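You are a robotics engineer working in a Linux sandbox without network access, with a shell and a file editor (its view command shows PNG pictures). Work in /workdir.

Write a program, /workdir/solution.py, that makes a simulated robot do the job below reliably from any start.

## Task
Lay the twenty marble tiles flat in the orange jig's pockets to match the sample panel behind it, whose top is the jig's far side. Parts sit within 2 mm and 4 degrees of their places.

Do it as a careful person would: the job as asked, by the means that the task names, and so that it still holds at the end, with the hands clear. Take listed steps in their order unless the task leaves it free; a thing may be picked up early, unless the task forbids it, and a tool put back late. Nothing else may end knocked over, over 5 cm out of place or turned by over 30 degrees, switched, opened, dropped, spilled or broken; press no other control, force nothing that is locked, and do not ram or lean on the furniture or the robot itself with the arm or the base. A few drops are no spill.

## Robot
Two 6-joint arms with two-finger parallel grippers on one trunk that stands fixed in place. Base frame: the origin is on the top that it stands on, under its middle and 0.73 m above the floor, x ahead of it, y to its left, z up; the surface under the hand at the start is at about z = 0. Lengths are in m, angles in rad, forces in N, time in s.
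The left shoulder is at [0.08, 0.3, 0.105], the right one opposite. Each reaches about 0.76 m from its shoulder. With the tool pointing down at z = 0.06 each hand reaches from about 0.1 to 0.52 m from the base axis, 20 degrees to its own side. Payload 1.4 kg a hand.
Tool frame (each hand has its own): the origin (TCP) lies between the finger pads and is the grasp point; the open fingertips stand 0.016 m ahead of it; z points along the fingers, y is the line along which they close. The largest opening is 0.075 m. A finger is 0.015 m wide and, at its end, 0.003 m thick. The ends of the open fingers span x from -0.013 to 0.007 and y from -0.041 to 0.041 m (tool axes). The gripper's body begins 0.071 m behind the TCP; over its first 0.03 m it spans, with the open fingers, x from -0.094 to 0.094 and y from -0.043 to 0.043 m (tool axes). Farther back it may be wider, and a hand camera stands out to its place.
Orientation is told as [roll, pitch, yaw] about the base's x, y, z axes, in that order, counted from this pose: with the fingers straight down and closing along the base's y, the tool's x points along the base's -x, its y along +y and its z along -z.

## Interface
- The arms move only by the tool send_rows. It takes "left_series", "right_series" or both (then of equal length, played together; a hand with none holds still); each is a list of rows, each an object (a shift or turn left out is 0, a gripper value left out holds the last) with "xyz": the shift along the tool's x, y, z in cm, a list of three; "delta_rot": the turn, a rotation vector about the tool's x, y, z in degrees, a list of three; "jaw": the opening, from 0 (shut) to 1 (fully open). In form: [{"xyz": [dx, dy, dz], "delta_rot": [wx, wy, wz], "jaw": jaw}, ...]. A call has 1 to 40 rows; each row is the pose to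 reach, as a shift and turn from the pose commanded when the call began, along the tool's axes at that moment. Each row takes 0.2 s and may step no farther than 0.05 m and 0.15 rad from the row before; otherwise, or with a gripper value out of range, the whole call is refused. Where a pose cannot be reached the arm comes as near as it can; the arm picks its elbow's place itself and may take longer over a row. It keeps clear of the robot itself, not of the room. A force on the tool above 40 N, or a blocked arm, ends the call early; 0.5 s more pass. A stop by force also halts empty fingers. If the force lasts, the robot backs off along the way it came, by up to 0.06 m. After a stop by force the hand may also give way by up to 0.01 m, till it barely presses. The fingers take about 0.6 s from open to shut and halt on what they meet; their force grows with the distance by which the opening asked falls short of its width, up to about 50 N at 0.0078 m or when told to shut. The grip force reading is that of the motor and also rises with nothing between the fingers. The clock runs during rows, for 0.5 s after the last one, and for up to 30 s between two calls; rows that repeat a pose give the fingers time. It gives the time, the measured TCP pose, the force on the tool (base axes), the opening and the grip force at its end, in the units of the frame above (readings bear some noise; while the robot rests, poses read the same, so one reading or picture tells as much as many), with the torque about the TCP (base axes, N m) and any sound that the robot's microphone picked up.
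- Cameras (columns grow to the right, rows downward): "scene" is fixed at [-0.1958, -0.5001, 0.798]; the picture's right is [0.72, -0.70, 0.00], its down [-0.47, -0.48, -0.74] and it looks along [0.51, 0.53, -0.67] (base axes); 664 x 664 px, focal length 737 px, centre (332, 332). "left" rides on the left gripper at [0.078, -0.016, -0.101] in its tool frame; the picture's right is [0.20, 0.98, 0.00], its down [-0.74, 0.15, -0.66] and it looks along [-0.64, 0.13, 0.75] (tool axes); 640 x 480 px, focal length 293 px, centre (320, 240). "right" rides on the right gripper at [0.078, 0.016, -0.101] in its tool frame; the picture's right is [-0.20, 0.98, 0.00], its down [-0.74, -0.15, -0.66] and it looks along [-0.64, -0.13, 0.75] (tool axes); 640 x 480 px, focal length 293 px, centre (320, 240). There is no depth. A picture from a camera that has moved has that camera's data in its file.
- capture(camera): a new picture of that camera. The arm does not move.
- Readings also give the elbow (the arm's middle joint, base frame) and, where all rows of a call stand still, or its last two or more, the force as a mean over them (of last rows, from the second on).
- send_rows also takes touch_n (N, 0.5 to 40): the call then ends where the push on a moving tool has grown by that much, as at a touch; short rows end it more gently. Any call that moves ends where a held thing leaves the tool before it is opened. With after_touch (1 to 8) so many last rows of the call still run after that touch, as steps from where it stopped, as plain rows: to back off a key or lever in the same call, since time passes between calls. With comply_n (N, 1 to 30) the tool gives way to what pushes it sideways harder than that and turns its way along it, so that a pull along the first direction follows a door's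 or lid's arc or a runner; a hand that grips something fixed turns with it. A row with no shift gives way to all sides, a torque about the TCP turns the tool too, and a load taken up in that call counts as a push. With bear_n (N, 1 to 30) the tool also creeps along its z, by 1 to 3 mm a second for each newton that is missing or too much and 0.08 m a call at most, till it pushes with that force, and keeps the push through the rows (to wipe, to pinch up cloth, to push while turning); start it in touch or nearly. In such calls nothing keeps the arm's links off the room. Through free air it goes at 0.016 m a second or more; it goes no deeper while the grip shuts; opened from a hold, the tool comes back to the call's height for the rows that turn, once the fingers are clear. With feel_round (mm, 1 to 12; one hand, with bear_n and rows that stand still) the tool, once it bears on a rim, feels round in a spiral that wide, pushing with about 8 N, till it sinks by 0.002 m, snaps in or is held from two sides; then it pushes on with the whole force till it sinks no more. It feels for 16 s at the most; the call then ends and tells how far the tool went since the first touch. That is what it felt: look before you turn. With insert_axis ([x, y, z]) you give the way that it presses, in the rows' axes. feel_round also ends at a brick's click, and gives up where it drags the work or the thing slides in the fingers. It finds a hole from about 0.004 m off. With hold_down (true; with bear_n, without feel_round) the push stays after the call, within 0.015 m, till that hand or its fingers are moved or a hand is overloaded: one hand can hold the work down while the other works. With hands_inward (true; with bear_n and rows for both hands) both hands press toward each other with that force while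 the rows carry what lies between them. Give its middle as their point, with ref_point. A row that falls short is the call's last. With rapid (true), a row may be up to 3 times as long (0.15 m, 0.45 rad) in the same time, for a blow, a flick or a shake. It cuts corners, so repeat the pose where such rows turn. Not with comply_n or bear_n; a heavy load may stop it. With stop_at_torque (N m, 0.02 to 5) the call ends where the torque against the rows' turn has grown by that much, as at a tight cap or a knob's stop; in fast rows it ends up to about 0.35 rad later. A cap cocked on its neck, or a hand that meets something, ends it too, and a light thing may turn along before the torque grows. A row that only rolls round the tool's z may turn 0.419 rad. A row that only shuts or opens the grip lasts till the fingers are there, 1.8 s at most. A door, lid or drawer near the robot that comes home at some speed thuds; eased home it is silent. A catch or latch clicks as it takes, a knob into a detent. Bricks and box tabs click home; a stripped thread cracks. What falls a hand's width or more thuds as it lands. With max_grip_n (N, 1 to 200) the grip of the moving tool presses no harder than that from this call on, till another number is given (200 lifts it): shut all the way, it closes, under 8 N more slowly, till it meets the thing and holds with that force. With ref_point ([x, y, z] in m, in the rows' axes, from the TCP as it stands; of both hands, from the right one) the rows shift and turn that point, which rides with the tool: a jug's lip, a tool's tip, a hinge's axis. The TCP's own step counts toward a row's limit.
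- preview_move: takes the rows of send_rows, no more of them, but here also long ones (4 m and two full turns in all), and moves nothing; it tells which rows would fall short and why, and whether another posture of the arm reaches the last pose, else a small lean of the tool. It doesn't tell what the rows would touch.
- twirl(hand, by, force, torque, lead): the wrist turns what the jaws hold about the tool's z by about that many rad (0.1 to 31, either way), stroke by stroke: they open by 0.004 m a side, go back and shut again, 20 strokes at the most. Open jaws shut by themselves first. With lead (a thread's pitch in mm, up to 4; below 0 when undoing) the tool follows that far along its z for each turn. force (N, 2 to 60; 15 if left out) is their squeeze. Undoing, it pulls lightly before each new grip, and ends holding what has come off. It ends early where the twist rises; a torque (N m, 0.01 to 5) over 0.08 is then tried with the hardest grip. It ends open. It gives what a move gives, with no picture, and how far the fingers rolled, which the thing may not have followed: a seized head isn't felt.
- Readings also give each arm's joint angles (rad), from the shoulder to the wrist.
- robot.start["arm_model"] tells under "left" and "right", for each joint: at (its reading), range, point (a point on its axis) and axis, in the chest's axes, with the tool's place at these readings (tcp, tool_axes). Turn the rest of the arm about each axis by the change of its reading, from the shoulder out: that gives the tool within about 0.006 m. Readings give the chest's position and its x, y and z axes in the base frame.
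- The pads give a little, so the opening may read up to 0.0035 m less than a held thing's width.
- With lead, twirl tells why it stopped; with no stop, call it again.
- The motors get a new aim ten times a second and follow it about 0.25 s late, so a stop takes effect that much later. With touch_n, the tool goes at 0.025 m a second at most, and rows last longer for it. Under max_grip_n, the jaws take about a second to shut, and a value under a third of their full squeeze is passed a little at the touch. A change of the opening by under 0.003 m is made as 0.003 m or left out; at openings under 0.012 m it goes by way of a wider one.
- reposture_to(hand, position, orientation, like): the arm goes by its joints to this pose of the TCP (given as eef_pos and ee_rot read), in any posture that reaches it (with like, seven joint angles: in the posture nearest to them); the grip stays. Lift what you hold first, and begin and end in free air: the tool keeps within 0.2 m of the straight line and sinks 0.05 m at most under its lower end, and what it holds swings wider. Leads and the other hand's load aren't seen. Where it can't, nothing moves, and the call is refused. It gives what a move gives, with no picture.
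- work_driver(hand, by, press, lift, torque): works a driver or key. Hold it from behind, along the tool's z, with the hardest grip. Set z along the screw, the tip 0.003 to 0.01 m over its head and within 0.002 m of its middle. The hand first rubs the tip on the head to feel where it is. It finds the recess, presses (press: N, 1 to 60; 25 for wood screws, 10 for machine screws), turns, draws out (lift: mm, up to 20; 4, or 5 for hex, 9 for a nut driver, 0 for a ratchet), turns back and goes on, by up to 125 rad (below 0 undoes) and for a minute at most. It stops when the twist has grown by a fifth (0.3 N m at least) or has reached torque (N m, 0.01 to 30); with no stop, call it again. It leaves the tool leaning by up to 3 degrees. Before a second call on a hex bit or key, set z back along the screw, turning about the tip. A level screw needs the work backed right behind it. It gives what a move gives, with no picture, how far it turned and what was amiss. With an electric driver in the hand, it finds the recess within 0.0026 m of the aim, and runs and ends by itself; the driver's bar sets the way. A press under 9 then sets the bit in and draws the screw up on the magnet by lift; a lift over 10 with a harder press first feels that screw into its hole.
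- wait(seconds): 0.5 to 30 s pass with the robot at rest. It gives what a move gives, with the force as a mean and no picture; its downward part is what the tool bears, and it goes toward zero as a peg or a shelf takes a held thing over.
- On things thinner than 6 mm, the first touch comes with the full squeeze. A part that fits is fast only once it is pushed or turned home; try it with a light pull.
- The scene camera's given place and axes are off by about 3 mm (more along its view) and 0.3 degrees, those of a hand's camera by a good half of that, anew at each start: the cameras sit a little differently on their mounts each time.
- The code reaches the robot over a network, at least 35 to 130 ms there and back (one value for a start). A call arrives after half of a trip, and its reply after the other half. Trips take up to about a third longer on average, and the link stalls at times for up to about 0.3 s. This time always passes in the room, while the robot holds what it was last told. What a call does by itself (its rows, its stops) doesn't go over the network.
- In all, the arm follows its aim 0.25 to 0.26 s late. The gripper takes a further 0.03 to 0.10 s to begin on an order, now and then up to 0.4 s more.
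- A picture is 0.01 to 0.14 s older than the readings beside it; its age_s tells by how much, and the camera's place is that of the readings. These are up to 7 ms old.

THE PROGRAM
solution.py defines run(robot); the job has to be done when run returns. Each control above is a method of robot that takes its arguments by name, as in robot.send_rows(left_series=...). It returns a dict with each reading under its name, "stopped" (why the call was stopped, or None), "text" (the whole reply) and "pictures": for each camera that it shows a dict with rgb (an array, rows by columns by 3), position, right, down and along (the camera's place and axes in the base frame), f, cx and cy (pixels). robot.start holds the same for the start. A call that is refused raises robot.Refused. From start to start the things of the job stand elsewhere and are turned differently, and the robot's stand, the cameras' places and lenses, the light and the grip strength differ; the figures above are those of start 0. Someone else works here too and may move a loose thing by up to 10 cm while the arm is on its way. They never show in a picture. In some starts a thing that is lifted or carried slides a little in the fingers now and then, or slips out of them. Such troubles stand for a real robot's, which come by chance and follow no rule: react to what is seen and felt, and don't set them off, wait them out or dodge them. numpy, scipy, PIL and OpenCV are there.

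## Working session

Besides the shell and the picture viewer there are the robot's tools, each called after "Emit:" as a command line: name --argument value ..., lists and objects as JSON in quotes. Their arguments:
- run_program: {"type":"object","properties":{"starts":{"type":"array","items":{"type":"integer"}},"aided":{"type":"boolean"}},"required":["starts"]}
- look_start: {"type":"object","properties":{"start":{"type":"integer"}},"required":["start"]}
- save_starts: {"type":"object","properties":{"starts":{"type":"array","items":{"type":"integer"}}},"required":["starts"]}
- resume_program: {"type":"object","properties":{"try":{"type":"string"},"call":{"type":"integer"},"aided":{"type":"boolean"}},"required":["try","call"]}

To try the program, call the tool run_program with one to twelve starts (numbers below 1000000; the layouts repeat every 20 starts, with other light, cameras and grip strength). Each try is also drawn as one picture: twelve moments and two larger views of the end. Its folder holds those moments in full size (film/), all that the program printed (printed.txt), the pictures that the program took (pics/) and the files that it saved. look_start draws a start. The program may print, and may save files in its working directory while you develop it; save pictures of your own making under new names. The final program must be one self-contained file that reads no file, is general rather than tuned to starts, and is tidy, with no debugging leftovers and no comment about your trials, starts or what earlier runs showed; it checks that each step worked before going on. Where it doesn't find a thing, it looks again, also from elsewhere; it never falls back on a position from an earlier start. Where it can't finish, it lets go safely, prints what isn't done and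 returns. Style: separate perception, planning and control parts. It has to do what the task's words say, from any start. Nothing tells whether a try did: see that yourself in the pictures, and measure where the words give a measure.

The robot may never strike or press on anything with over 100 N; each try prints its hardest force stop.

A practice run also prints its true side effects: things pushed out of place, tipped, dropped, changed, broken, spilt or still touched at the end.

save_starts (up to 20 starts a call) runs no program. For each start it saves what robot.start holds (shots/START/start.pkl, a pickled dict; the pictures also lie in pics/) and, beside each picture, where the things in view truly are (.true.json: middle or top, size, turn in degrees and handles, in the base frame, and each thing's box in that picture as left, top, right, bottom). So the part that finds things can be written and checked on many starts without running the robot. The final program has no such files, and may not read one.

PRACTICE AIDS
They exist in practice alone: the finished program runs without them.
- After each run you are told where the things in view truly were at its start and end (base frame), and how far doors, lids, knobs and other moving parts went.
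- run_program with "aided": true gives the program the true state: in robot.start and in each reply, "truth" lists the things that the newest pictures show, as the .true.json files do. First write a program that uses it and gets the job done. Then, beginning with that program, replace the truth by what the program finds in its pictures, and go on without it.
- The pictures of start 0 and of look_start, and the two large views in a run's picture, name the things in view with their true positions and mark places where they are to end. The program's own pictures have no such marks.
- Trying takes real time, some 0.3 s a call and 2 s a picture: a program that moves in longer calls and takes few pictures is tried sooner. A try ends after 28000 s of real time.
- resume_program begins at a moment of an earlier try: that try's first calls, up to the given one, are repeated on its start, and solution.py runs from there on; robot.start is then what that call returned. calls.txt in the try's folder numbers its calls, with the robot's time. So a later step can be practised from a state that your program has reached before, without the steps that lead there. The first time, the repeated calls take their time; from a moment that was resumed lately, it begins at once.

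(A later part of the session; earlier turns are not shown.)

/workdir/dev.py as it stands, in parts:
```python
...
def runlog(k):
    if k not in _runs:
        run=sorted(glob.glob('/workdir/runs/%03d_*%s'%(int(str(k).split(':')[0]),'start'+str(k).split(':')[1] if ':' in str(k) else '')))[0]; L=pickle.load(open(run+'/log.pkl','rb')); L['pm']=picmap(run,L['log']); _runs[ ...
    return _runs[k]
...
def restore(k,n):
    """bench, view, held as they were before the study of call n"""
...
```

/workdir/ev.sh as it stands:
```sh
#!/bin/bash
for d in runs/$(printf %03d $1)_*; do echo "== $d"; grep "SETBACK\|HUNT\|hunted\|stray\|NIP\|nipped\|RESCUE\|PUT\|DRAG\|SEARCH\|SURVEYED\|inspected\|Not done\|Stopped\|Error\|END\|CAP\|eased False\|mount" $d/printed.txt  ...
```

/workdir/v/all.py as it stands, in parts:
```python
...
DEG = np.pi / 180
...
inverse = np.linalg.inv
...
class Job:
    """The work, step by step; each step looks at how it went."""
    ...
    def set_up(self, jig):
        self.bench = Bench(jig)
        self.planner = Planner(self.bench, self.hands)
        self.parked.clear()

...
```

Emit:
run_program --starts '[64,116,67,53,57,58]'

```text
start 64: the program ran to its end; ended at 1165 s after 683 calls; force stops 0; side effects: none; picture: runs/024_start64/film.png
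truly, at the start (base frame, m): white marble tile middle [0.172, -0.027, 0.008], turned -88.0 degrees; white marble tile middle [0.367, -0.158, 0.008], turned -97.0 degrees; green marble tile middle [0.301, 0.457, 0.008], turned -101.0 degrees; green marble tile middle [0.299, -0.146, 0.008], turned -112.0 degrees; red marble square middle [0.486, 0.193, 0.008], turned 108.0 degrees; white marble tile middle [0.158, 0.266, 0.008], turned -92.0 degrees; yellow marble square middle [0.444, -0.147, 0.008], turned 90.0 degrees; green marble tile middle [0.355, 0.466, 0.008], turned -81.0 degrees; white marble tile middle [0.116, -0.104, 0.008], turned 153.0 degrees; green marble tile middle [0.232, 0.353, 0.008], turned -36.0 degrees; green marble tile middle [0.355, 0.379, 0.008], turned -90.0 degrees; green marble tile middle [0.373, -0.023, 0.008], turned -95.0 degrees; white marble tile middle [0.303, -0.01, 0.008], turned -4.0 degrees; white marble tile middle [0.503, -0.071, 0.008], turned -91.0 degrees; yellow marble square middle [0.499, 0.37, 0.008], turned -97.0 degrees; green marble tile middle [0.305, 0.309, 0.008], turned -75.0 degrees
truly, at the end (base frame, m): white marble tile middle [0.317, 0.135, 0.016], turned 0.0 degrees; white marble tile middle [0.288, 0.075, 0.016], turned 179.0 degrees; green marble tile middle [0.272, 0.21, 0.016], turned 90.0 degrees; green marble tile middle [0.378, 0.075, 0.016], turned 0.0 degrees; red marble square middle [0.392, 0.196, 0.016], turned 90.0 degrees; white marble tile middle [0.363, 0.211, 0.016], turned -90.0 degrees; yellow marble square middle [0.393, 0.105, 0.016], turned -90.0 degrees; green marble tile middle [0.318, 0.226, 0.016], turned -180.0 degrees; white marble tile middle [0.273, 0.121, 0.016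], turned 90.0 degrees; green marble tile middle [0.287, 0.164, 0.016], turned 0.0 degrees; green marble tile middle [0.332, 0.18, 0.016], turned 90.0 degrees; green marble tile middle [0.424, 0.09, 0.016], turned -90.0 degrees; white marble tile middle [0.424, 0.18, 0.016], turned 90.0 degrees; white marble tile middle [0.332, 0.09, 0.016], turned -90.0 degrees; yellow marble square middle [0.302, 0.195, 0.016], turned -180.0 degrees; green marble tile middle [0.362, 0.12, 0.016], turned 90.0 degrees
.1, 0.0, -0.0] jig 319/0.94 meas 1 loose 2 
[637 1071s] LAY 9
[639 1077s]    look inn [0.7, 0.3, -0.4, 0.0, 0.0, 0.0] jig 865/0.99 meas 0 loose 1 held 0.80/0.52 [-0.5, 0.5, 0.8, 2.4, 0.1, 0.6]
[645 1082s]    look inn [-0.3, -0.2, 0.4, 0.0, 0.1, -0.1] jig 929/0.98 meas 0 loose 1 held 0.94/0.60 [0.1, 0.2, 0.4, -0.5, 0.3, 0.6]
[645 1082s]   ease from [-0.1, -0.2, 8.2, -2.8, 0.4, -0.2]
[646 1087s]   eased True [0.8, 0.4, -0.4, 0.1, -0.0, 0.0]
[650 1092s]    look inn [0.1, -0.1, -0.7, -0.0, -0.0, -0.0] jig 920/0.98 meas 0 loose 1 
[650 1092s]      doubt 9:+0.9
[650 1092s]   laid 19 seating 0.9 [-0.0, 0.4, 0.0, 0.0, 0.0, 1.2]
[650 1092s] DRAG left white [57, 27, 15] [0.143, 0.263, 0.007] yaw 88 tilt 0 [-0.06  0.    0.  ] tilt 35 tip [41.  7.]
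[652 1099s]    look inn [0.1, -1.1, -2.2, 0.0, -0.1, -0.0] jig 28/0.93 meas 1 loose 1 
[652 1099s]      doubt 9:+0.9
[658 1112s]    look inn [0.2, 0.1, -1.4, 0.0, -0.0, -0.0] jig 43/0.98 meas 1 loose 1 
[658 1112s]      doubt 9:+0.9
[658 1112s] PICK left white [57, 27, 15] [0.144, 0.207, 0.008] yaw 96 tilt 0 w 57 tilt 5 rim True pocket 3
[660 1115s]    look inn [1.3, -0.1, 0.2, 0.1, 0.1, -0.1] jig 104/0.99 meas 1 loose 1 
[660 1115s]      doubt 9:+0.9
[663 1119s]    look inn [-0.0, -0.2, 0.4, -0.0, 0.0, -0.1] jig 45/1.00 meas 1 loose 1 
[663 1119s]      doubt 9:+0.9
[666 1124s] LAY 3
[668 1127s]    look inn [0.2, 0.5, -0.5, -0.4, -0.2, 0.0] jig 892/0.99 meas 0 loose 0 held 1.00/0.71 [0.4, -0.2, 0.2, 0.0, -0.6, -0.1]
[671 1130s]    look inn [-0.2, 0.1, -0.0, 0.1, 0.1, -0.1] jig 945/0.99 meas 0 loose 0 held 1.00/0.68 [0.5, -0.2, 0.1, -0.2, -0.5, -0.1]
[671 1130s]   ease from [0.1, 0.3, 8.3, -0.1, -0.0, -0.1]
[672 1135s]   eased True [0.2, -0.6, 0.1, -0.1, 0.1, 0.0]
[676 1140s]    look inn [0.5, 0.6, -0.2, 0.0, 0.0, 0.1] jig 1022/1.00 meas 0 loose 0 
[676 1140s]   laid 20 seating 3.0 [-0.0, 0.4, 0.0, 0.0, 0.0, 0.0]
[676 1140s] INSPECT
[678 1144s]    look inn [0.2, -1.0, -0.7, 0.1, 0.1, 0.0] jig 770/0.99 meas 0 loose 0 
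[678 1144s]      doubt 4:-0.2 5:+0.7 12:+0.6 8:+1.6 11:+2.2 15:+2.1 1:+0.8 10:-0.5 13:+0.5 14:+0.3 6:+1.5 19:+1.7 0:+1.1 17:-2.3 7:-0.1 2:+0.4 16:+1.4 9:+1.3 3:+2.0
[680 1152s]    look inn [0.9, -0.2, -0.5, -0.0, -0.0, -0.0] jig 961/0.98 meas 0 loose 0 
[680 1152s]      doubt 10:+2.0 13:+1.7 17:+1.4
[682 1160s]    look inn [-0.0, 0.0, 0.5, -0.1, -0.1, -0.0] jig 967/0.97 meas 0 loose 0 
[682 1160s]   inspected 7 7 8 5 3 4 6 12 5 6 5 7 7 5 5 5 9 4 6 7
All twenty tiles lie in their pockets.
[683 1165s] END cpu 152

start 116: the program ran to its end; ended at 1277 s after 665 calls; force stops 0; side effects: wm tile6 is still touched; picture: runs/024_start116/film.png
truly, at the start (base frame, m): white marble tile middle [0.144, -0.053, 0.008], turned -100.0 degrees; white marble tile middle [0.36, -0.244, 0.008], turned -100.0 degrees; green marble tile middle [0.306, 0.333, 0.008], turned -104.0 degrees; green marble tile middle [0.206, -0.135, 0.008], turned -72.0 degrees; red marble square middle [0.388, 0.423, 0.008], turned 77.0 degrees; white marble tile middle [0.249, 0.258, 0.008], turned -89.0 degrees; yellow marble square middle [0.676, -0.118, 0.008], turned -75.0 degrees; green marble tile middle [0.384, 0.357, 0.008], turned -88.0 degrees; white marble tile middle [0.285, -0.283, 0.008], turned -92.0 degrees; green marble tile middle [0.154, 0.316, 0.008], turned -65.0 degrees; green marble tile middle [0.348, 0.236, 0.008], turned -99.0 degrees; green marble tile middle [0.378, -0.138, 0.008], turned -89.0 degrees; white marble tile middle [0.494, -0.157, 0.008], turned -37.0 degrees; yellow marble square middle [0.273, 0.431, 0.008], turned 175.0 degrees; green marble tile middle [0.196, 0.162, 0.008], turned -114.0 degrees; red marble square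 middle [0.493, 0.183, 0.008], turned -36.0 degrees
truly, at the end (base frame, m): white marble tile middle [0.363, 0.11, 0.016], turned 90.0 degrees; white marble tile middle [0.333, -0.01, 0.016], turned -89.0 degrees; green marble tile middle [0.332, 0.08, 0.016], turned 90.0 degrees; green marble tile middle [0.377, -0.025, 0.016], turned 0.0 degrees; red marble square middle [0.393, 0.095, 0.016], turned 0.0 degrees; white marble tile middle [0.408, 0.125, 0.016], turned 180.0 degrees; yellow marble square middle [0.676, -0.114, 0.039], turned -65.0 degrees; green marble tile middle [0.319, 0.125, 0.016], turned -180.0 degrees; white marble tile middle [0.288, -0.025, 0.016], turned -180.0 degrees; green marble tile middle [0.272, 0.11, 0.016], turned -90.0 degrees; green marble tile middle [0.364, 0.02, 0.016], turned 90.0 degrees; green marble tile middle [0.423, -0.01, 0.016], turned -90.0 degrees; white marble tile middle [0.272, 0.02, 0.016], turned -90.0 degrees; white marble tile middle [0.318, 0.035, 0.016], turned 0.0 degrees; yellow marble square middle [0.304, 0.094, 0.016], turned 90.0 degrees; green marble tile middle [0.287, 0.065, 0.016], turned -180.0 degrees
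] jig 325/0.93 meas 0 loose 0 
[653 1054s] SETBACK there is no room to put a tile down
Setback: there is no room to put a tile down
[654 1054s]    look inn [-0.0, -0.0, -0.0, -0.0, 0.0, -0.0] jig 325/0.93 meas 0 loose 0 
[654 1054s] SETBACK there is no room to put a tile down
Setback: there is no room to put a tile down
[655 1054s]    look inn [-0.0, -0.0, -0.0, -0.0, 0.0, -0.0] jig 325/0.91 meas 0 loose 0 
[655 1054s] SETBACK there is no room to put a tile down
Setback: there is no room to put a tile down
[656 1054s]    look inn [0.0, -0.0, -0.0, -0.0, 0.0, -0.0] jig 325/0.94 meas 0 loose 0 
[656 1054s] SETBACK there is no room to put a tile down
Setback: there is no room to put a tile down
[657 1054s]    look inn [-0.0, -0.0, -0.0, -0.0, 0.0, -0.0] jig 325/0.93 meas 0 loose 0 
[657 1054s] SETBACK there is no room to put a tile down
Setback: there is no room to put a tile down
[658 1054s]    look inn [-0.0, -0.0, -0.0, -0.0, 0.0, -0.0] jig 325/0.93 meas 0 loose 0 
[658 1054s] SETBACK there is no room to put a tile down
Setback: there is no room to put a tile down
[659 1054s]    look inn [0.0, -0.0, -0.0, -0.0, 0.0, -0.0] jig 325/0.93 meas 0 loose 0 
[659 1054s] SETBACK there is no room to put a tile down
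Setback: there is no room to put a tile down
[660 1054s]    look inn [-0.0, -0.0, -0.0, -0.0, 0.0, -0.0] jig 325/0.92 meas 0 loose 0 
[660 1054s] SETBACK there is no room to put a tile down
Setback: there is no room to put a tile down
[661 1054s]    look inn [-0.0, -0.0, -0.0, -0.0, 0.0, -0.0] jig 325/0.93 meas 0 loose 0 
[661 1054s] SETBACK there is no room to put a tile down
Setback: there is no room to put a tile down
[662 1054s]    look inn [-0.0, -0.0, -0.0, -0.0, 0.0, -0.0] jig 325/0.94 meas 0 loose 0 
[662 1054s] SETBACK there is no room to put a tile down
Setback: there is no room to put a tile down
[663 1054s]    look inn [0.0, -0.0, -0.0, -0.0, 0.0, -0.0] jig 325/0.94 meas 0 loose 0 
[663 1054s] SETBACK there is no room to put a tile down
Setback: there is no room to put a tile down
[664 1054s]    look inn [-0.0, -0.0, -0.0, -0.0, 0.0, -0.0] jig 325/0.93 meas 0 loose 0 
[664 1054s] SETBACK there is no room to put a tile down
Setback: there is no room to put a tile down
[665 1054s]    look inn [0.0, -0.0, -0.0, -0.0, 0.0, -0.0] jig 325/0.94 meas 0 loose 0 
[665 1054s] SETBACK there is no room to put a tile down
Setback: there is no room to put a tile down
Not done: no yellow tile lies flat in the pocket at row 2, column 5
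[665 1054s] END cpu 379

start 67: the program ran to its end; ended at 910 s after 545 calls; force stops 0; side effects: none; picture: runs/024_start67/film.png
truly, at the start (base frame, m): white marble tile middle [0.159, -0.072, 0.008], turned -104.0 degrees; white marble tile middle [0.3, -0.205, 0.008], turned -94.0 degrees; green marble tile middle [0.254, 0.401, 0.008], turned -106.0 degrees; green marble tile middle [0.245, -0.228, 0.008], turned -101.0 degrees; red marble square middle [0.146, 0.116, 0.008], turned -94.0 degrees; white marble tile middle [0.154, 0.285, 0.008], turned -67.0 degrees; yellow marble square middle [0.039, -0.162, 0.008], turned -45.0 degrees; green marble tile middle [0.328, 0.375, 0.008], turned -91.0 degrees; white marble tile middle [0.077, -0.078, 0.008], turned -71.0 degrees; green marble tile middle [0.204, 0.424, 0.008], turned -92.0 degrees; green marble tile middle [0.296, 0.297, 0.008], turned -90.0 degrees; green marble tile middle [0.331, -0.097, 0.008], turned -85.0 degrees; white marble tile middle [0.267, -0.082, 0.008], turned -95.0 degrees; white marble tile middle [0.445, -0.086, 0.008], turned -150.0 degrees; yellow marble square middle [0.413, 0.444, 0.008], turned -24.0 degrees; green marble tile middle [0.215, 0.289, 0.008], turned -81.0 degrees
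truly, at the end (base frame, m): white marble tile middle [0.269, 0.084, 0.016], turned 0.0 degrees; white marble tile middle [0.238, 0.024, 0.016], turned -180.0 degrees; green marble tile middle [0.268, 0.176, 0.016], turned 180.0 degrees; green marble tile middle [0.328, 0.025, 0.016], turned 180.0 degrees; red marble square middle [0.253, 0.055, 0.016], turned -92.0 degrees; white marble tile middle [0.314, 0.161, 0.016], turned 90.0 degrees; yellow marble square middle [0.253, 0.145, 0.016], turned -89.0 degrees; green marble tile middle [0.358, 0.086, 0.016], turned 180.0 degrees; white marble tile middle [0.328, 0.114, 0.016], turned -180.0 degrees; green marble tile middle [0.223, 0.16, 0.016], turned 90.0 degrees; green marble tile middle [0.314, 0.07, 0.016], turned 90.0 degrees; green marble tile middle [0.238, 0.114, 0.016], turned 0.0 degrees; white marble tile middle [0.374, 0.13, 0.016], turned -90.0 degrees; white marble tile middle [0.284, 0.039, 0.016], turned 90.0 degrees; yellow marble square middle [0.343, 0.055, 0.016], turned -90.0 degrees; green marble tile middle [0.282, 0.13, 0.016], turned -90.0 degrees
.1, -0.2] jig 825/0.97 meas 0 loose 1 held 1.00/0.66 [0.2, -0.5, 0.9, 0.0, 2.5, 0.3]
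[495 811s]    look inn [-0.0, -0.1, 0.3, -0.1, 0.2, -0.1] jig 834/0.97 meas 0 loose 1 held 0.97/0.75 [0.2, -0.4, 0.6, -0.0, -0.3, 0.2]
[495 811s]   ease from [0.1, -0.3, 7.9, -0.0, -2.9, -0.4]
[496 816s]   eased True [-0.3, -0.9, 0.2, 0.1, -0.1, 0.1]
[500 819s]    look inn [-0.2, -0.4, 0.1, 0.2, -0.0, -0.0] jig 902/0.98 meas 0 loose 1 
[500 819s]      doubt 14:+1.6
[500 819s]   laid 19 seating 1.6 [0.4, 0.4, 0.0, 0.0, 0.0, 0.0]
[500 819s] PICK left white [57, 27, 15] [0.154, 0.284, 0.008] yaw 112 tilt 0 w 57 tilt 35 rim False pocket 3
[502 823s]    look inn [-1.3, -0.6, -1.1, -0.1, -0.1, -0.1] jig 96/0.99 meas 1 loose 1 
[502 823s]      doubt 14:+1.6
[505 826s]    look inn [0.4, -0.2, 0.3, 0.1, 0.1, 0.0] jig 30/0.97 meas 1 loose 1 
[505 826s]      doubt 14:+1.6
[510 842s]    look inn [1.7, 0.1, -0.2, -0.1, 0.2, -0.2] jig 482/0.98 meas 0 loose 0 held 0.97/0.84 [0.5, -1.2, 0.0, -7.0, -2.7, 0.2] SLID
[514 849s] PUT white [57, 27, 15] [0.338, 0.256, 0.008] yaw -160 tilt 0
[514 849s] PICK left white [57, 27, 15] [0.338, 0.256, 0.008] yaw -160 tilt 0 w 57 tilt 0 rim True pocket 3
[516 856s]    look inn [0.3, -0.3, -0.2, -0.1, 0.2, -0.1] jig 304/0.99 meas 1 loose 1 
[519 859s]    look inn [0.0, 0.1, 0.3, 0.1, -0.1, 0.0] jig 185/1.00 meas 1 loose 1 
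[525 867s] LAY 3
[527 870s]    look inn [-0.4, 1.1, -0.8, -0.3, -0.1, -0.2] jig 864/0.99 meas 0 loose 0 held 0.93/0.70 [0.1, -0.1, 0.4, -0.0, -0.5, 0.1]
[533 875s]    look inn [0.4, -0.2, 0.2, 0.1, 0.0, -0.0] jig 954/0.98 meas 0 loose 0 held 1.00/0.68 [0.1, -0.1, 0.5, -0.1, -0.1, 0.1]
[533 875s]   ease from [0.4, -0.0, 7.8, -0.1, 0.5, 0.1]
[534 880s]   eased True [0.9, -0.3, 0.1, 0.4, 0.1, 0.2]
[538 884s]    look inn [-0.4, 0.3, -0.3, -0.1, -0.0, -0.1] jig 971/0.98 meas 0 loose 0 
[538 884s]   laid 20 seating 3.6 [0.4, 0.4, 0.0, 0.0, 0.0, 0.0]
[538 884s] INSPECT
[540 889s]    look inn [0.4, 0.4, -0.2, 0.0, 0.0, 0.1] jig 766/0.98 meas 0 loose 0 
[540 889s]      doubt 19:+1.8 4:+0.3 15:+1.0 11:+2.4 0:+1.1 10:+0.6 8:+0.6 6:+0.8 13:+0.5 1:-0.3 5:+1.5 2:+0.3 9:+1.7 16:+0.9 17:-2.6 12:+0.8 7:-1.3 14:-0.6 3:+1.9
[542 897s]    look inn [0.4, 0.1, 0.5, 0.0, 0.0, 0.1] jig 956/0.98 meas 0 loose 0 
[542 897s]      doubt 13:+2.2 17:-0.4
[544 904s]    look inn [-0.0, 0.3, -0.2, -0.1, 0.0, -0.1] jig 958/0.99 meas 0 loose 0 
[544 904s]   inspected 10 7 7 9 5 4 8 7 6 6 8 6 6 7 7 6 10 3 11 5
All twenty tiles lie in their pockets.
[545 910s] END cpu 138

start 53: the program ran to its end; ended at 928 s after 580 calls; force stops 0; side effects: none; picture: runs/024_start53/film.png
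truly, at the start (base frame, m): white marble tile middle [0.188, -0.151, 0.008], turned -96.0 degrees; white marble tile middle [0.348, -0.224, 0.008], turned 98.0 degrees; green marble tile middle [0.171, 0.196, 0.008], turned 63.0 degrees; green marble tile middle [0.291, -0.25, 0.008], turned -96.0 degrees; red marble square middle [0.519, 0.318, 0.008], turned -17.0 degrees; white marble tile middle [0.231, 0.228, 0.008], turned -86.0 degrees; yellow marble square middle [0.236, -0.276, 0.008], turned -174.0 degrees; green marble tile middle [0.302, 0.349, 0.008], turned 14.0 degrees; white marble tile middle [0.124, -0.186, 0.008], turned -100.0 degrees; green marble tile middle [0.204, 0.342, 0.008], turned -93.0 degrees; green marble tile middle [0.486, 0.222, 0.008], turned -73.0 degrees; green marble tile middle [0.364, -0.145, 0.008], turned -114.0 degrees; white marble tile middle [0.507, -0.146, 0.008], turned -104.0 degrees; yellow marble square middle [0.5, 0.062, 0.008], turned -60.0 degrees; green marble tile middle [0.331, 0.293, 0.008], turned -13.0 degrees; red marble square middle [0.241, -0.107, 0.008], turned 164.0 degrees
truly, at the end (base frame, m): white marble tile middle [0.377, 0.064, 0.016], turned 0.0 degrees; white marble tile middle [0.288, -0.026, 0.016], turned 0.0 degrees; green marble tile middle [0.363, 0.02, 0.016], turned -90.0 degrees; green marble tile middle [0.378, -0.025, 0.016], turned 1.0 degrees; red marble square middle [0.393, 0.095, 0.016], turned -1.0 degrees; white marble tile middle [0.362, 0.11, 0.016], turned 90.0 degrees; yellow marble square middle [0.394, 0.005, 0.016], turned 0.0 degrees; green marble tile middle [0.319, 0.126, 0.016], turned 0.0 degrees; white marble tile middle [0.424, 0.08, 0.016],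 turned 90.0 degrees; green marble tile middle [0.272, 0.11, 0.016], turned 90.0 degrees; green marble tile middle [0.409, 0.035, 0.016], turned 0.0 degrees; green marble tile middle [0.424, -0.01, 0.016], turned -90.0 degrees; white marble tile middle [0.273, 0.019, 0.016], turned -90.0 degrees; white marble tile middle [0.318, 0.034, 0.016], turned 0.0 degrees; yellow marble square middle [0.304, 0.095, 0.016], turned 0.0 degrees; green marble tile middle [0.288, 0.065, 0.016], turned 0.0 degrees
meas 0 loose 1 held 1.00/0.73 [-0.4, -0.3, 0.7, 0.2, -0.2, 0.0]
[526 809s]   ease from [-0.4, -0.5, 9.4, 0.2, 0.1, -0.0]
[527 814s]   eased True [0.5, -0.9, 0.7, -0.1, -0.3, -0.1]
[531 818s]    look inn [0.2, 1.0, -0.9, -0.1, -0.1, 0.1] jig 893/0.96 meas 0 loose 1 
[531 818s]   laid 19 seating 2.6 [0.8, 0.0, 0.0, 0.0, 0.0, 0.0]
[531 818s] PICK right white [57, 27, 15] [0.123, -0.185, 0.007] yaw 80 tilt 0 w 57 tilt 10 rim False pocket 1
[534 826s]    look inn [0.3, -0.2, -2.0, 0.0, 0.1, -0.0] jig 182/0.95 meas 1 loose 1 
[537 830s]    look inn [0.4, 0.0, 1.1, 0.0, 0.3, -0.0] jig 182/0.95 meas 1 loose 1 
[542 845s]    look inn [1.1, -0.4, -1.5, 0.2, 0.2, 0.0] jig 110/0.92 meas 0 loose 0 held 0.11/-0.12 [0.8, -0.1, -0.1, 0.0, 0.5, -0.3]
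[546 852s] PUT white [57, 27, 15] [0.186, 0.07, 0.008] yaw -100 tilt 0
[546 852s] PICK left white [57, 27, 15] [0.186, 0.07, 0.008] yaw -100 tilt 0 w 27 tilt 0 rim True pocket 1
[550 867s]    look inn [0.7, 0.5, -1.0, -0.2, -0.1, 0.0] jig 735/0.99 meas 1 loose 1 
[553 871s]    look inn [-0.3, -0.1, 0.7, 0.2, -0.2, 0.1] jig 511/1.00 meas 1 loose 1 
[556 874s]    look inn [-0.4, -0.4, -0.1, 0.0, 0.0, -0.0] jig 498/1.00 meas 1 loose 1 
[561 880s] LAY 1
[563 883s]    look inn [0.0, -0.6, -0.0, 0.0, 0.1, -0.1] jig 938/0.99 meas 0 loose 0 held 0.95/0.54 [-0.5, 0.9, 1.3, 2.0, -0.1, 0.2]
[566 887s]    look inn [-0.2, -0.2, -0.0, 0.1, 0.0, -0.0] jig 906/0.99 meas 0 loose 0 held 1.00/0.54 [-0.5, 1.1, 1.4, 1.3, -0.0, 0.1]
[566 887s]   ease from [-0.2, 0.5, 8.5, -0.6, 0.4, -0.1]
[567 892s]   eased True [0.2, 1.2, 1.6, 0.1, -0.1, 0.0]
[571 896s]    look inn [0.2, 0.5, -0.1, -0.1, 0.0, 0.0] jig 966/0.99 meas 0 loose 0 
[571 896s]      doubt 1:+1.3
[571 896s]   laid 20 seating 1.3 [0.4, -0.4, 0.0, 0.0, 0.0, 0.0]
[571 896s] INSPECT
[573 903s]    look inn [0.0, 0.8, -0.3, -0.2, 0.0, -0.0] jig 917/0.99 meas 0 loose 0 
[573 903s]      doubt 11:-0.1 3:+0.2 10:-0.2 12:+1.0 4:-0.3 5:+2.2 19:+0.7 16:+0.6 17:-1.0 7:-0.9 6:+1.5 9:+1.8 15:+0.2 2:-0.4 8:-0.1 14:+0.2 1:+0.2
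[575 911s]    look inn [0.2, 0.1, 0.6, 0.1, 0.0, 0.1] jig 944/0.97 meas 0 loose 0 
[575 911s]      doubt 10:+1.3 19:+1.5 17:+0.9
[577 918s]    look inn [0.7, 0.8, -0.9, -0.0, -0.0, 0.0] jig 946/0.98 meas 0 loose 0 
[577 918s]      doubt 17:+2.2
[579 922s]    look inn [-1.2, 0.2, -0.5, 0.1, -0.3, -0.1] jig 535/0.98 meas 0 loose 0 
[579 922s]      doubt 19:+2.1
[579 922s]   inspected 9 5 6 8 5 4 8 6 8 6 7 8 9 13 7 12 6 6 7 2
All twenty tiles lie in their pockets.
[580 928s] END cpu 131

start 57: the program ran to its end; ended at 975 s after 612 calls; force stops 0; side effects: none; picture: runs/024_start57/film.png
truly, at the start (base frame, m): white marble tile middle [0.214, -0.097, 0.008], turned -64.0 degrees; white marble tile middle [0.357, -0.275, 0.008], turned -98.0 degrees; green marble tile middle [0.289, 0.292, 0.008], turned -89.0 degrees; green marble tile middle [0.306, -0.316, 0.008], turned -90.0 degrees; red marble square middle [0.303, 0.361, 0.008], turned -20.0 degrees; white marble tile middle [0.158, 0.116, 0.008], turned -164.0 degrees; yellow marble square middle [0.589, -0.186, 0.008], turned 89.0 degrees; green marble tile middle [0.236, 0.187, 0.008], turned 69.0 degrees; white marble tile middle [0.093, -0.153, 0.008], turned -117.0 degrees; green marble tile middle [0.138, 0.203, 0.008], turned -107.0 degrees; green marble tile middle [0.345, 0.208, 0.008], turned -90.0 degrees; green marble tile middle [0.367, -0.189, 0.008], turned -83.0 degrees; white marble tile middle [0.276, -0.16, 0.008], turned -89.0 degrees; white marble tile middle [0.473, -0.3, 0.008], turned -91.0 degrees; yellow marble square middle [0.506, -0.003, 0.008], turned 18.0 degrees; green marble tile middle [0.299, 0.153, 0.008], turned -85.0 degrees
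truly, at the end (base frame, m): white marble tile middle [0.423, 0.03, 0.016], turned -90.0 degrees; white marble tile middle [0.333, -0.06, 0.016], turned -90.0 degrees; green marble tile middle [0.319, 0.076, 0.016], turned 180.0 degrees; green marble tile middle [0.378, -0.075, 0.016], turned -180.0 degrees; red marble square middle [0.393, 0.045, 0.016], turned -91.0 degrees; white marble tile middle [0.363, 0.061, 0.016], turned 90.0 degrees; yellow marble square middle [0.393, -0.045, 0.016], turned 180.0 degrees; green marble tile middle [0.288, 0.014, 0.016], turned 0.0 degrees; white marble tile middle [0.272, -0.031, 0.016], turned -90.0 degrees; green marble tile middle [0.273, 0.061, 0.016], turned -90.0 degrees; green marble tile middle [0.334, 0.03, 0.016], turned 90.0 degrees; green marble tile middle [0.424, -0.06, 0.016], turned 90.0 degrees; white marble tile middle [0.287, -0.076, 0.016], turned -180.0 degrees; white marble tile middle [0.378, 0.015, 0.016], turned 179.0 degrees; yellow marble square middle [0.303, 0.045, 0.016], turned 0.0 degrees; green marble tile middle [0.362, -0.031, 0.016], turned -90.0 degrees
7, -0.1, -0.0, 0.0] jig 866/0.94 meas 0 loose 1 
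[562 875s]      doubt 14:+1.4
[562 875s]   laid 19 seating 1.4 [0.4, 0.4, 0.0, 0.0, 0.0, 0.0]
[562 875s] PICK right yellow [27, 27, 15] [0.59, -0.187, 0.007] yaw 0 tilt 0 w 27 tilt 25 rim False pocket 9
[564 881s]    look inn [-0.2, 0.1, 2.1, 0.0, 0.1, 0.0] jig 268/0.98 meas 1 loose 1 
[564 881s]      doubt 14:+1.4
[567 885s]    look inn [-0.3, 0.1, 0.4, -0.0, -0.0, 0.0] jig 268/0.98 meas 1 loose 1 
[567 885s]      doubt 14:+1.4
[574 900s]    look inn [1.6, 0.7, 0.0, 0.2, -0.1, -0.1] jig 350/0.99 meas 0 loose 0 held 1.00/0.56 [-0.5, 0.2, 0.8, -0.1, 0.6, 0.1]
[574 900s]      doubt 14:+1.4
[579 907s] PUT yellow [27, 27, 15] [0.392, -0.161, 0.008] yaw 0 tilt 0
[579 907s] PICK right yellow [27, 27, 15] [0.392, -0.161, 0.008] yaw 0 tilt 0 w 27 tilt 0 rim True pocket 9
[581 910s]    look inn [-1.1, -0.5, -0.4, 0.1, -0.2, 0.0] jig 348/0.98 meas 1 loose 1 
[581 910s]      doubt 14:+1.4
[585 914s]    look inn [0.2, -0.1, 0.1, -0.1, -0.0, -0.1] jig 329/0.96 meas 1 loose 1 
[585 914s]      doubt 14:+1.4
[589 918s]    look inn [-0.2, 0.4, -0.1, -0.0, -0.0, -0.0] jig 326/0.95 meas 1 loose 1 
[589 918s]      doubt 14:+1.4
[593 925s] LAY 9
[595 929s]    look inn [0.7, -0.1, -0.1, -0.1, 0.2, 0.1] jig 854/0.97 meas 0 loose 0 held 1.00/0.72 [-0.5, 0.5, 1.9, -2.3, -0.1, -0.1]
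[598 932s]    look inn [-0.1, 1.0, 0.0, -0.1, 0.1, 0.2] jig 864/0.98 meas 0 loose 0 held 0.90/0.53 [0.0, 1.3, 1.0, -1.7, 0.0, -0.1]
[598 932s]   ease from [-0.7, 0.1, 6.7, 0.3, 0.3, 0.1]
[599 937s]   eased True [0.4, 1.5, 2.0, 0.6, 0.2, 0.2]
[603 941s]    look inn [-0.1, -0.0, 0.1, -0.0, -0.0, -0.1] jig 912/0.96 meas 0 loose 0 
[603 941s]      doubt 9:+0.6
[603 941s]   laid 20 seating 0.6 [-0.0, 0.4, 0.0, 0.0, 0.0, 0.0]
[603 941s] INSPECT
[605 948s]    look inn [0.7, -0.4, -0.4, -0.0, -0.0, -0.0] jig 929/0.99 meas 0 loose 0 
[605 948s]      doubt 11:+1.8 12:+0.4 3:+0.8 10:-0.9 0:+2.3 4:+1.3 8:+0.9 5:+0.2 13:+1.5 17:+0.3 16:+1.1 7:+1.8 6:+0.4 19:+1.1 15:+0.6 2:+0.2 18:+1.2 14:+0.8 9:+0.9
[607 956s]    look inn [0.1, 0.7, -0.2, -0.1, -0.1, -0.0] jig 931/0.98 meas 0 loose 0 
[607 956s]      doubt 10:+0.7 4:+0.7 17:+0.2 18:+2.5 14:+0.9
[609 964s]    look inn [-0.3, -1.0, -0.3, 0.1, -0.0, 0.1] jig 958/0.98 meas 0 loose 0 
[609 964s]      doubt 4:+1.8
[611 968s]    look inn [0.3, 0.1, -0.2, -0.0, 0.2, 0.0] jig 1029/0.98 meas 0 loose 0 
[611 968s]   inspected 9 6 5 5 3 7 6 7 6 6 5 6 10 7 7 7 8 7 11 7
All twenty tiles lie in their pockets.
[612 975s] END cpu 143

start 58: the program ran to its end; ended at 1003 s after 593 calls; force stops 0; side effects: none; picture: runs/024_start58/film.png
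truly, at the start (base frame, m): white marble tile middle [0.196, -0.07, 0.008], turned -90.0 degrees; white marble tile middle [0.373, -0.238, 0.008], turned -74.0 degrees; green marble tile middle [0.285, 0.366, 0.008], turned -100.0 degrees; green marble tile middle [0.302, -0.247, 0.008], turned -6.0 degrees; red marble square middle [0.485, 0.354, 0.008], turned -85.0 degrees; white marble tile middle [0.178, 0.204, 0.008], turned -66.0 degrees; yellow marble square middle [0.448, -0.078, 0.008], turned 25.0 degrees; green marble tile middle [0.337, 0.35, 0.008], turned -96.0 degrees; white marble tile middle [0.122, -0.164, 0.008], turned 136.0 degrees; green marble tile middle [0.222, 0.344, 0.008], turned -116.0 degrees; green marble tile middle [0.345, 0.231, 0.008], turned -100.0 degrees; green marble tile middle [0.373, -0.147, 0.008], turned -100.0 degrees; white marble tile middle [0.275, -0.091, 0.008], turned -163.0 degrees; white marble tile middle [0.439, -0.256, 0.008], turned -78.0 degrees; yellow marble square middle [0.483, 0.194, 0.008], turned -48.0 degrees; green marble tile middle [0.231, 0.228, 0.008], turned -92.0 degrees
truly, at the end (base frame, m): white marble tile middle [0.378, 0.066, 0.016], turned 0.0 degrees; white marble tile middle [0.288, -0.026, 0.016], turned 180.0 degrees; green marble tile middle [0.317, 0.126, 0.016], turned 180.0 degrees; green marble tile middle [0.378, -0.026, 0.016], turned 0.0 degrees; red marble square middle [0.393, 0.095, 0.016], turned -90.0 degrees; white marble tile middle [0.364, 0.11, 0.016], turned -90.0 degrees; yellow marble square middle [0.393, 0.005, 0.016], turned 0.0 degrees; green marble tile middle [0.333, 0.081, 0.016], turned -90.0 degrees; white marble tile middle [0.273, 0.02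, 0.016], turned 90.0 degrees; green marble tile middle [0.273, 0.111, 0.016], turned 90.0 degrees; green marble tile middle [0.363, 0.02, 0.016], turned 90.0 degrees; green marble tile middle [0.423, -0.011, 0.016], turned -90.0 degrees; white marble tile middle [0.424, 0.081, 0.016], turned -90.0 degrees; white marble tile middle [0.333, -0.01, 0.016], turned -90.0 degrees; yellow marble square middle [0.303, 0.096, 0.016], turned -90.0 degrees; green marble tile middle [0.288, 0.066, 0.016], turned -180.0 degrees
meas 0 loose 1 held 0.97/0.70 [-0.5, 0.0, 0.2, -0.2, -0.3, 0.3]
[550 908s]   ease from [0.5, -0.1, 6.8, -0.1, -3.0, 0.0]
[551 913s]   eased True [-0.6, 0.7, 0.6, -0.1, -0.6, 0.4]
[555 917s]    look inn [0.4, -1.0, -0.8, 0.2, -0.2, 0.1] jig 618/0.98 meas 0 loose 1 
[555 917s]      doubt 18:-0.2
[555 917s]   laid 19 seating -0.2 [-0.2, 0.1, 3.0, 5.3, 1.5, 3.0]
[557 920s]    look inn [-0.2, -0.4, -0.7, 0.1, -0.1, -0.1] jig 831/0.99 meas 0 loose 1 
[557 920s] PICK right red [27, 27, 15] [0.536, -0.118, 0.007] yaw 28 tilt 0 w 27 tilt 15 rim True pocket 19
[559 925s]    look inn [-0.2, -0.1, 0.3, 0.0, -0.1, 0.0] jig 41/1.00 meas 1 loose 1 
[559 925s] SETBACK there is no room to take a red tile this way
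Setback: there is no room to take a red tile this way
[559 925s] PICK right red [27, 27, 15] [0.54, -0.118, 0.007] yaw 15 tilt 0 w 27 tilt 20 rim True pocket 19
[561 927s]    look inn [-0.4, -0.1, 0.0, 0.1, -0.2, 0.0] jig 41/1.00 meas 1 loose 1 
[564 931s]    look inn [-0.2, -0.1, -1.1, 0.1, -0.4, 0.0] jig 41/1.00 meas 1 loose 1 
[570 938s] LAY 19
[572 941s]    look inn [0.9, -0.9, 0.2, 0.1, 0.4, 0.2] jig 875/0.96 meas 0 loose 0 held 0.98/0.61 [0.1, 0.3, -0.0, -0.1, 1.0, 0.0]
[576 945s]    look inn [-0.5, 0.0, 0.5, -0.0, 0.1, 0.1] jig 830/0.95 meas 0 loose 0 held 0.93/0.52 [0.1, -0.1, -0.0, -0.0, 1.3, -0.0]
[578 947s]    look inn [0.6, -0.1, 0.2, 0.0, 0.0, -0.0] jig 841/0.95 meas 0 loose 0 held 0.89/0.83 [-0.1, -0.1, 0.1, 0.0, 1.4, -0.0]
[578 947s]   ease from [-0.1, -0.6, 7.8, -0.0, 0.3, -0.3]
[579 952s]   eased True [0.2, 0.2, 0.5, 0.1, 0.1, -0.1]
[583 956s]    look inn [0.0, -0.4, -0.5, -0.0, -0.0, 0.0] jig 952/0.97 meas 0 loose 0 
[583 956s]      doubt 19:+0.6
[583 956s]   laid 20 seating 0.6 [-0.4, 0.8, 0.0, 0.0, 0.0, -1.2]
[583 956s] INSPECT
[585 963s]    look inn [0.3, 0.2, -0.3, -0.1, -0.0, 0.0] jig 923/0.97 meas 0 loose 0 
[585 963s]      doubt 12:-0.4 3:+0.2 8:+0.6 2:+1.1 1:+2.4 13:+1.1 10:+0.3 11:-1.8 4:+0.6 5:-0.2 14:-0.5 17:+0.4 16:+1.2 7:-0.1 15:-0.6 9:+1.5 6:-0.6 18:+1.0 19:-1.1
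[587 973s]    look inn [0.4, -0.7, 0.0, 0.1, 0.2, 0.0] jig 938/0.96 meas 0 loose 0 
[587 973s]      doubt 11:+1.2 4:+1.3 5:+2.1 7:+1.6 6:+2.0 19:+0.4
[590 989s]    look inn [0.2, -0.3, -0.3, 0.1, 0.1, 0.1] jig 960/0.96 meas 0 loose 0 
[590 989s]      doubt 19:+1.3
[592 998s]    look inn [-1.1, 0.6, -1.2, -0.1, -0.3, -0.1] jig 700/0.99 meas 0 loose 0 
[592 998s]   inspected 8 5 6 9 4 6 6 5 9 4 6 6 9 9 5 6 8 7 6 5
All twenty tiles lie in their pockets.
[593 1003s] END cpu 142
```

```bash
cd /workdir && grep -n "PICK\|DRAG\|PUT\|SEARCH\|HUNT" runs/024_start116/printed.txt | tail -8 | cut -c1-200; awk '/PICK right yellow/{f=1} f' runs/024_start116/printed.txt | tail -n +1 | grep -v doubt | tail -150 | head -40 | cut -c1-200; ./ev.sh 24 | grep -v "no room to put" | cut -c1-200 | head -70
```

```text
330:[540 870s] PICK left green [57, 27, 15] [0.146, 0.315, 0.007] yaw 115 tilt 0 w 57 tilt 40 rim False pocket 13
337:[550 900s] HUNT green [57, 27, 15] [0.177, 0.111, 0.046] yaw 140 tilt 0 0.075
340:[552 902s] PICK left green [57, 27, 15] [0.181, 0.135, 0.008] yaw 130 tilt 0 w 57 tilt 0 rim True pocket 13
346:[562 928s] HUNT green [57, 27, 15] [0.247, 0.115, 0.046] yaw -105 tilt 0 0.075
354:[578 982s] PUT green [57, 27, 15] [0.18, 0.109, 0.008] yaw 0 tilt 0
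355:[579 984s] HUNT green [57, 27, 15] [0.18, 0.109, 0.008] yaw 0 tilt 0 0.075
358:[581 987s] PICK left green [57, 27, 15] [0.18, 0.109, 0.007] yaw 0 tilt 0 w 27 tilt 0 rim True pocket 13
371:[608 1032s] PICK right yellow [27, 27, 15] [0.664, -0.117, 0.008] yaw 13 tilt 0 w 27 tilt 45 rim False pocket 9
[608 1032s] PICK right yellow [27, 27, 15] [0.664, -0.117, 0.008] yaw 13 tilt 0 w 27 tilt 45 rim False pocket 9
[611 1043s]    look inn [-1.1, -0.6, 3.3, -0.1, 0.1, 0.0] jig 743/0.99 meas 1 loose 1 
[616 1049s]    look inn [0.0, 0.0, 0.0, 0.0, 0.0, 0.0] jig 743/0.99 meas 0 loose 1 
[620 1054s]    look inn [-0.0, -0.0, -0.0, -0.0, 0.0, -0.0] jig 325/0.92 meas 0 loose 0 
[620 1054s] SETBACK there is no room to put a tile down
Setback: there is no room to put a tile down
[621 1054s]    look inn [-0.0, -0.0, -0.0, -0.0, 0.0, -0.0] jig 325/0.92 meas 0 loose 0 
[621 1054s] SETBACK there is no room to put a tile down
Setback: there is no room to put a tile down
[622 1054s]    look inn [0.0, -0.0, -0.0, -0.0, 0.0, -0.0] jig 325/0.94 meas 0 loose 0 
[622 1054s] SETBACK there is no room to put a tile down
Setback: there is no room to put a tile down
[623 1054s]    look inn [0.0, -0.0, -0.0, -0.0, 0.0, -0.0] jig 325/0.94 meas 0 loose 0 
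[623 1054s] SETBACK there is no room to put a tile down
Setback: there is no room to put a tile down
[624 1054s]    look inn [0.0, -0.0, -0.0, -0.0, 0.0, -0.0] jig 325/0.94 meas 0 loose 0 
[624 1054s] SETBACK there is no room to put a tile down
Setback: there is no room to put a tile down
[625 1054s]    look inn [-0.0, -0.0, -0.0, -0.0, 0.0, -0.0] jig 325/0.93 meas 0 loose 0 
[625 1054s] SETBACK there is no room to put a tile down
Setback: there is no room to put a tile down
[626 1054s]    look inn [0.0, -0.0, -0.0, -0.0, 0.0, -0.0] jig 325/0.92 meas 0 loose 0 
[626 1054s] SETBACK there is no room to put a tile down
Setback: there is no room to put a tile down
[627 1054s]    look inn [-0.0, -0.0, -0.0, -0.0, 0.0, -0.0] jig 325/0.93 meas 0 loose 0 
[627 1054s] SETBACK there is no room to put a tile down
Setback: there is no room to put a tile down
[628 1054s]    look inn [-0.0, -0.0, -0.0, -0.0, 0.0, -0.0] jig 325/0.93 meas 0 loose 0 
[628 1054s] SETBACK there is no room to put a tile down
Setback: there is no room to put a tile down
[629 1054s]    look inn [-0.0, -0.0, -0.0, -0.0, 0.0, -0.0] jig 325/0.93 meas 0 loose 0 
[629 1054s] SETBACK there is no room to put a tile down
Setback: there is no room to put a tile down
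[630 1054s]    look inn [0.0, -0.0, -0.0, -0.0, 0.0, -0.0] jig 325/0.94 meas 0 loose 0 
[630 1054s] SETBACK there is no room to put a tile down
Setback: there is no room to put a tile down
[631 1054s]    look inn [-0.0, -0.0, -0.0, -0.0, 0.0, -0.0] jig 325/0.92 meas 0 loose 0 
[631 1054s] SETBACK there is no room to put a tile down
Setback: there is no room to put a tile down
[632 1054s]    look inn [0.0, -0.0, -0.0, -0.0, 0.0, -0.0] jig 325/0.94 meas 0 loose 0 
== runs/024_start116
[0 0s]    mount left 0.72 [2.3, -1.3, -3.1, 0.0, -0.0, -0.0]
[0 0s]    mount right 0.82 [-1.4, -2.0, 2.8, -0.1, -0.0, 0.1]
[5 15s]    mount right 0.9 [-1.2, -1.9, 2.7, -0.0, -0.1, 0.0]
[10 30s]    mount left 0.73 [2.3, -1.1, -3.1, 0.1, -0.1, 0.0]
[12 31s] SURVEYED [0.34 0.05] 0.09 wwwwrggggyggggywwwwr 20
[108 200s] NIP [] white [57, 27, 15] [0.415, 0.08, 0.015] yaw 90 tilt 0 -5.5 [0.0, -2.8, 2.6, -5.4, -0.0, 0.0]
[120 215s]   nipped 3.4 [True] [0.4, 0.4, 0.0, 0.0, 0.0, 0.0]
[128 232s] SETBACK a green tile slipped out of the fingers
[129 234s] HUNT green [57, 27, 15] [0.323, 0.232, 0.045] yaw 38 tilt 0 0.075
[131 241s]   hunted True
[257 451s]   eased False [1.5, -0.2, 4.3, -0.0, -0.7, 0.1]
[262 462s]   eased False [2.4, -1.0, 4.7, -0.4, -0.5, -0.0]
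[353 606s]   eased False [-1.0, 0.6, 4.7, 0.3, 0.3, 0.3]
[431 710s] SETBACK a white tile slipped out of the fingers
[432 712s] HUNT white [57, 27, 15] [0.279, -0.284, 0.025] yaw 88 tilt 0 0.075
[434 715s]   hunted True
[549 898s] SETBACK a green tile slipped out of the fingers
[550 900s] HUNT green [57, 27, 15] [0.177, 0.111, 0.046] yaw 140 tilt 0 0.075
[552 902s]   hunted True
[561 925s] SETBACK a green tile slipped out of the fingers
[562 928s] HUNT green [57, 27, 15] [0.247, 0.115, 0.046] yaw -105 tilt 0 0.075
[566 942s]    stray 2 ('green [57, 27, 15] [0.228, 0.128, 0.012] yaw 90 tilt 20', np.float64(0.57)) cpu 12.0
[566 942s]   hunted True
[566 942s] RESCUE left green [57, 27, 15] [0.228, 0.128, 0.012] yaw 90 tilt 20 w 57 tip [228.0, 128.0, 11.0] tilt 0
[578 982s] PUT green [57, 27, 15] [0.18, 0.109, 0.008] yaw 0 tilt 0
[579 984s] HUNT green [57, 27, 15] [0.18, 0.109, 0.008] yaw 0 tilt 0 0.075
[581 987s]   hunted True
Not done: no yellow tile lies flat in the pocket at row 2, column 5
[665 1054s] END cpu 379
== runs/024_start53
[0 0s]    mount left 0.75 [-1.2, -0.0, -1.3, 0.1, -0.0, -0.0]
[0 0s]    mount right 0.8 [-1.8, -0.6, 0.1, -0.0, -0.0, -0.0]
[5 15s]    mount right 0.8 [-1.8, -0.6, 0.1, -0.0, -0.0, -0.0]
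[10 30s]    mount left 0.81 [-1.2, 0.1, -1.1, 0.1, -0.1, -0.1]
[12 32s] SURVEYED [0.35 0.05] 0.17 wwwwrggggyggggywwwwr 14
[162 265s] NIP [] green [57, 27, 15] [0.27, 0.111, 0.016] yaw 90 tilt 0 -4.5 [-1.7, 1.7, 5.0, 0.0, 0.0, 0.0]
[174 277s]   nipped -1.5 [False] [0.3, 0.8, 2.4, 0.1, -10.6, 1.2]
[233 378s] SETBACK a green tile isn't where it was
[546 852s] PUT white [57, 27, 15] [0.186, 0.07, 0.008] yaw -100 tilt 0
[579 922s]   inspected 9 5 6 8 5 4 8 6 8 6 7 8 9 13 7 12 6 6 7 2
[580 928s] END cpu 131
== runs/024_start57
[0 0s]    mount left 0.81 [1.2, 0.0, -1.2, -0.1, -0.0, 0.1]
[0 0s]    mount right 0.8 [-1.0, 1.9, 0.6, -0.1, -0.0, 0.1]
[5 12s]    mount right 0.8 [-1.0, 1.9, 0.6, -0.1, -0.0, 0.1]
[10 23s]    mount left 0.86 [1.3, 0.1, -1.2, -0.1, -0.0, 0.2]
[12 25s] SURVEYED [ 0.35 -0.  ] 0.14 wwwwrggggyggggywwwwr 17
[111 201s]   eased False [0.6, -0.9, 4.3, -0.2, -0.2, 0.0]
[405 648s] NIP [] red [27, 27, 15] [0.305, -0.047, 0.016] yaw 0 tilt 0 -8.1 [1.1, 0.4, 2.5, 0.1, -11.1, 1.2]
[416 664s]   nipped 0.9 [True] [0.0, 0.0, 0.0, 0.0, 0.0, -1.2]
[475 750s] NIP [] white [57, 27, 15] [0.38, 0.013, 0.016] yaw 0 tilt 0 -3.3 [1.8, 0.7, 2.8, 0.5, -5.3, 1.2]
[486 770s]   nipped 2.5 [True] [0.0, 0.0, 0.0, 0.0, 0.0, 0.0]
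[511 812s]   eased False [1.1, -2.3, 4.9, -0.3, -0.6, 0.1]
[579 907s] PUT yellow [27, 27, 15] [0.392, -0.161, 0.008] yaw 0 tilt 0
[611 968s]   inspected 9 6 5 5 3 7 6 7 6 6 5 6 10 7 7 7 8 7 11 7
[612 975s] END cpu 143
== runs/024_start58
[0 0s]    mount left 0.88 [0.7, -1.2, -1.3, -0.1, -0.0, 0.1]
[0 0s]    mount right 0.8 [-1.3, 1.0, -1.3, -0.1, -0.1, 0.1]
[5 16s]    mount right 0.8 [-1.3, 1.0, -1.3, -0.1, -0.1, 0.1]
[10 31s]    mount left 0.88 [0.7, -1.2, -1.3, -0.1, -0.0, 0.1]
[12 33s] SURVEYED [0.35 0.05] 0.17 wwwwrggggyggggywwwwr 20
[113 237s]   eased False [-0.0, -0.7, 6.3, -0.3, -0.5, -0.2]
[162 299s] NIP [] white [57, 27, 15] [0.423, 0.082, 0.016] yaw 90 tilt 0 -5.1 [-0.4, -2.8, 2.6, -5.4, -0.0, 0.0]
[173 314s]   nipped 1.4 [True] [0.4, 0.4, 0.0, 0.0, 0.0, 0.0]
[214 394s] NIP [] green [57, 27, 15] [0.273, 0.112, 0.016] yaw 90 tilt 0 -2.5 [-0.3, 0.4, 2.4, -0.0, 10.6, -0.0]
[227 410s]   nipped 0.7 [False] [0.4, 0.0, 0.0, 0.0, 0.0, 0.0]
[242 433s] SETBACK the fingers didn't get hold of a yellow tile
[435 736s] NIP [] green [57, 27, 15] [0.379, -0.023, 0.016] yaw 0 tilt 0 -3.2 [0.4, -0.3, 2.4, -10.6, -0.0, -0.0]
```

```bash
cd /workdir && cat > t66.py <<'E'
from dev import *
L=runlog('24:116')
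class R: pass
b,v,held,s,cam=restore('24:116',616)
r=R(); r.start=L['start']; job=Job(r); job.set_up(b.jig); job.bench=job.planner.bench=b; pl=job.planner
print([(t.colour,t.xy) for t in b.loose])
tile=b.loose[0]
s2=L['states'][620]; print(s2['held'], s2['hands']['right']['pose'])
h=job.hands['right']
print('pose616',s['hands']['right']['pose'])
for n in range(609,621):
    name,kw,rr=L['log'][n-1]; print(n,name,rr.get('right_eef_pos'),rr.get('right_ee_rot'),rr.get('right_gripper_width'),rr.get('right_ft_force'))
P=s2['hands']['right']['pose']; print('tilt',np.arccos(-P[2,2])/DEG)
print('grip',inverse(s['hands']['right']['pose'])@tile.pose)
E
python t66.py
```

```text
[('yellow', array([ 0.67, -0.12]))]
None [[-0.65 -0.42  0.64  0.66]
 [-0.3   0.91  0.29 -0.12]
 [-0.7  -0.   -0.71  0.05]
 [ 0.    0.    0.    1.  ]]
pose616 [[-0.65 -0.41  0.64  0.66]
 [-0.3   0.91  0.29 -0.12]
 [-0.7  -0.   -0.71  0.02]
 [ 0.    0.    0.    1.  ]]
609 send_rows [0.1382, -0.5182, 0.1326] [0.014, -0.063, -1.232] 0.075 [-0.4, -0.6, -0.5]
610 send_rows [0.6591, -0.1201, 0.0692] [0.017, -0.845, 0.391] 0.0422 [-2.8, -1.0, 0.4]
611 capture None None None None
612 send_rows [0.6614, -0.1221, 0.0476] [0.025, -0.854, 0.415] 0.0422 [-4.1, -0.4, -1.6]
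613 send_rows [0.6627, -0.1252, 0.0453] [0.024, -0.855, 0.414] 0.0422 [1.0, -0.1, -0.8]
614 send_rows [0.663, -0.1233, 0.0319] [0.025, -0.85, 0.422] 0.0422 [-0.2, 0.0, -0.4]
615 send_rows [0.6623, -0.1226, 0.0282] [0.021, -0.844, 0.424] 0.0422 [-1.2, 0.0, -0.5]
616 capture None None None None
617 send_rows [0.6637, -0.1226, 0.0294] [0.021, -0.853, 0.422] 0.0422 [1.0, 0.0, 1.1]
618 send_rows [0.6649, -0.1211, 0.027] [0.018, -0.859, 0.424] 0.0265 [1.8, -0.1, -0.2]
619 send_rows [0.6628, -0.1205, 0.0554] [0.021, -0.845, 0.424] 0.0265 [3.9, 1.3, -0.7]
620 capture None None None None
tilt 44.693537872727724
grip [[-0.7  -0.13 -0.7  -0.  ]
 [-0.18  0.98 -0.    0.  ]
 [ 0.69  0.12 -0.71  0.02]
 [ 0.    0.    0.    1.  ]]
```

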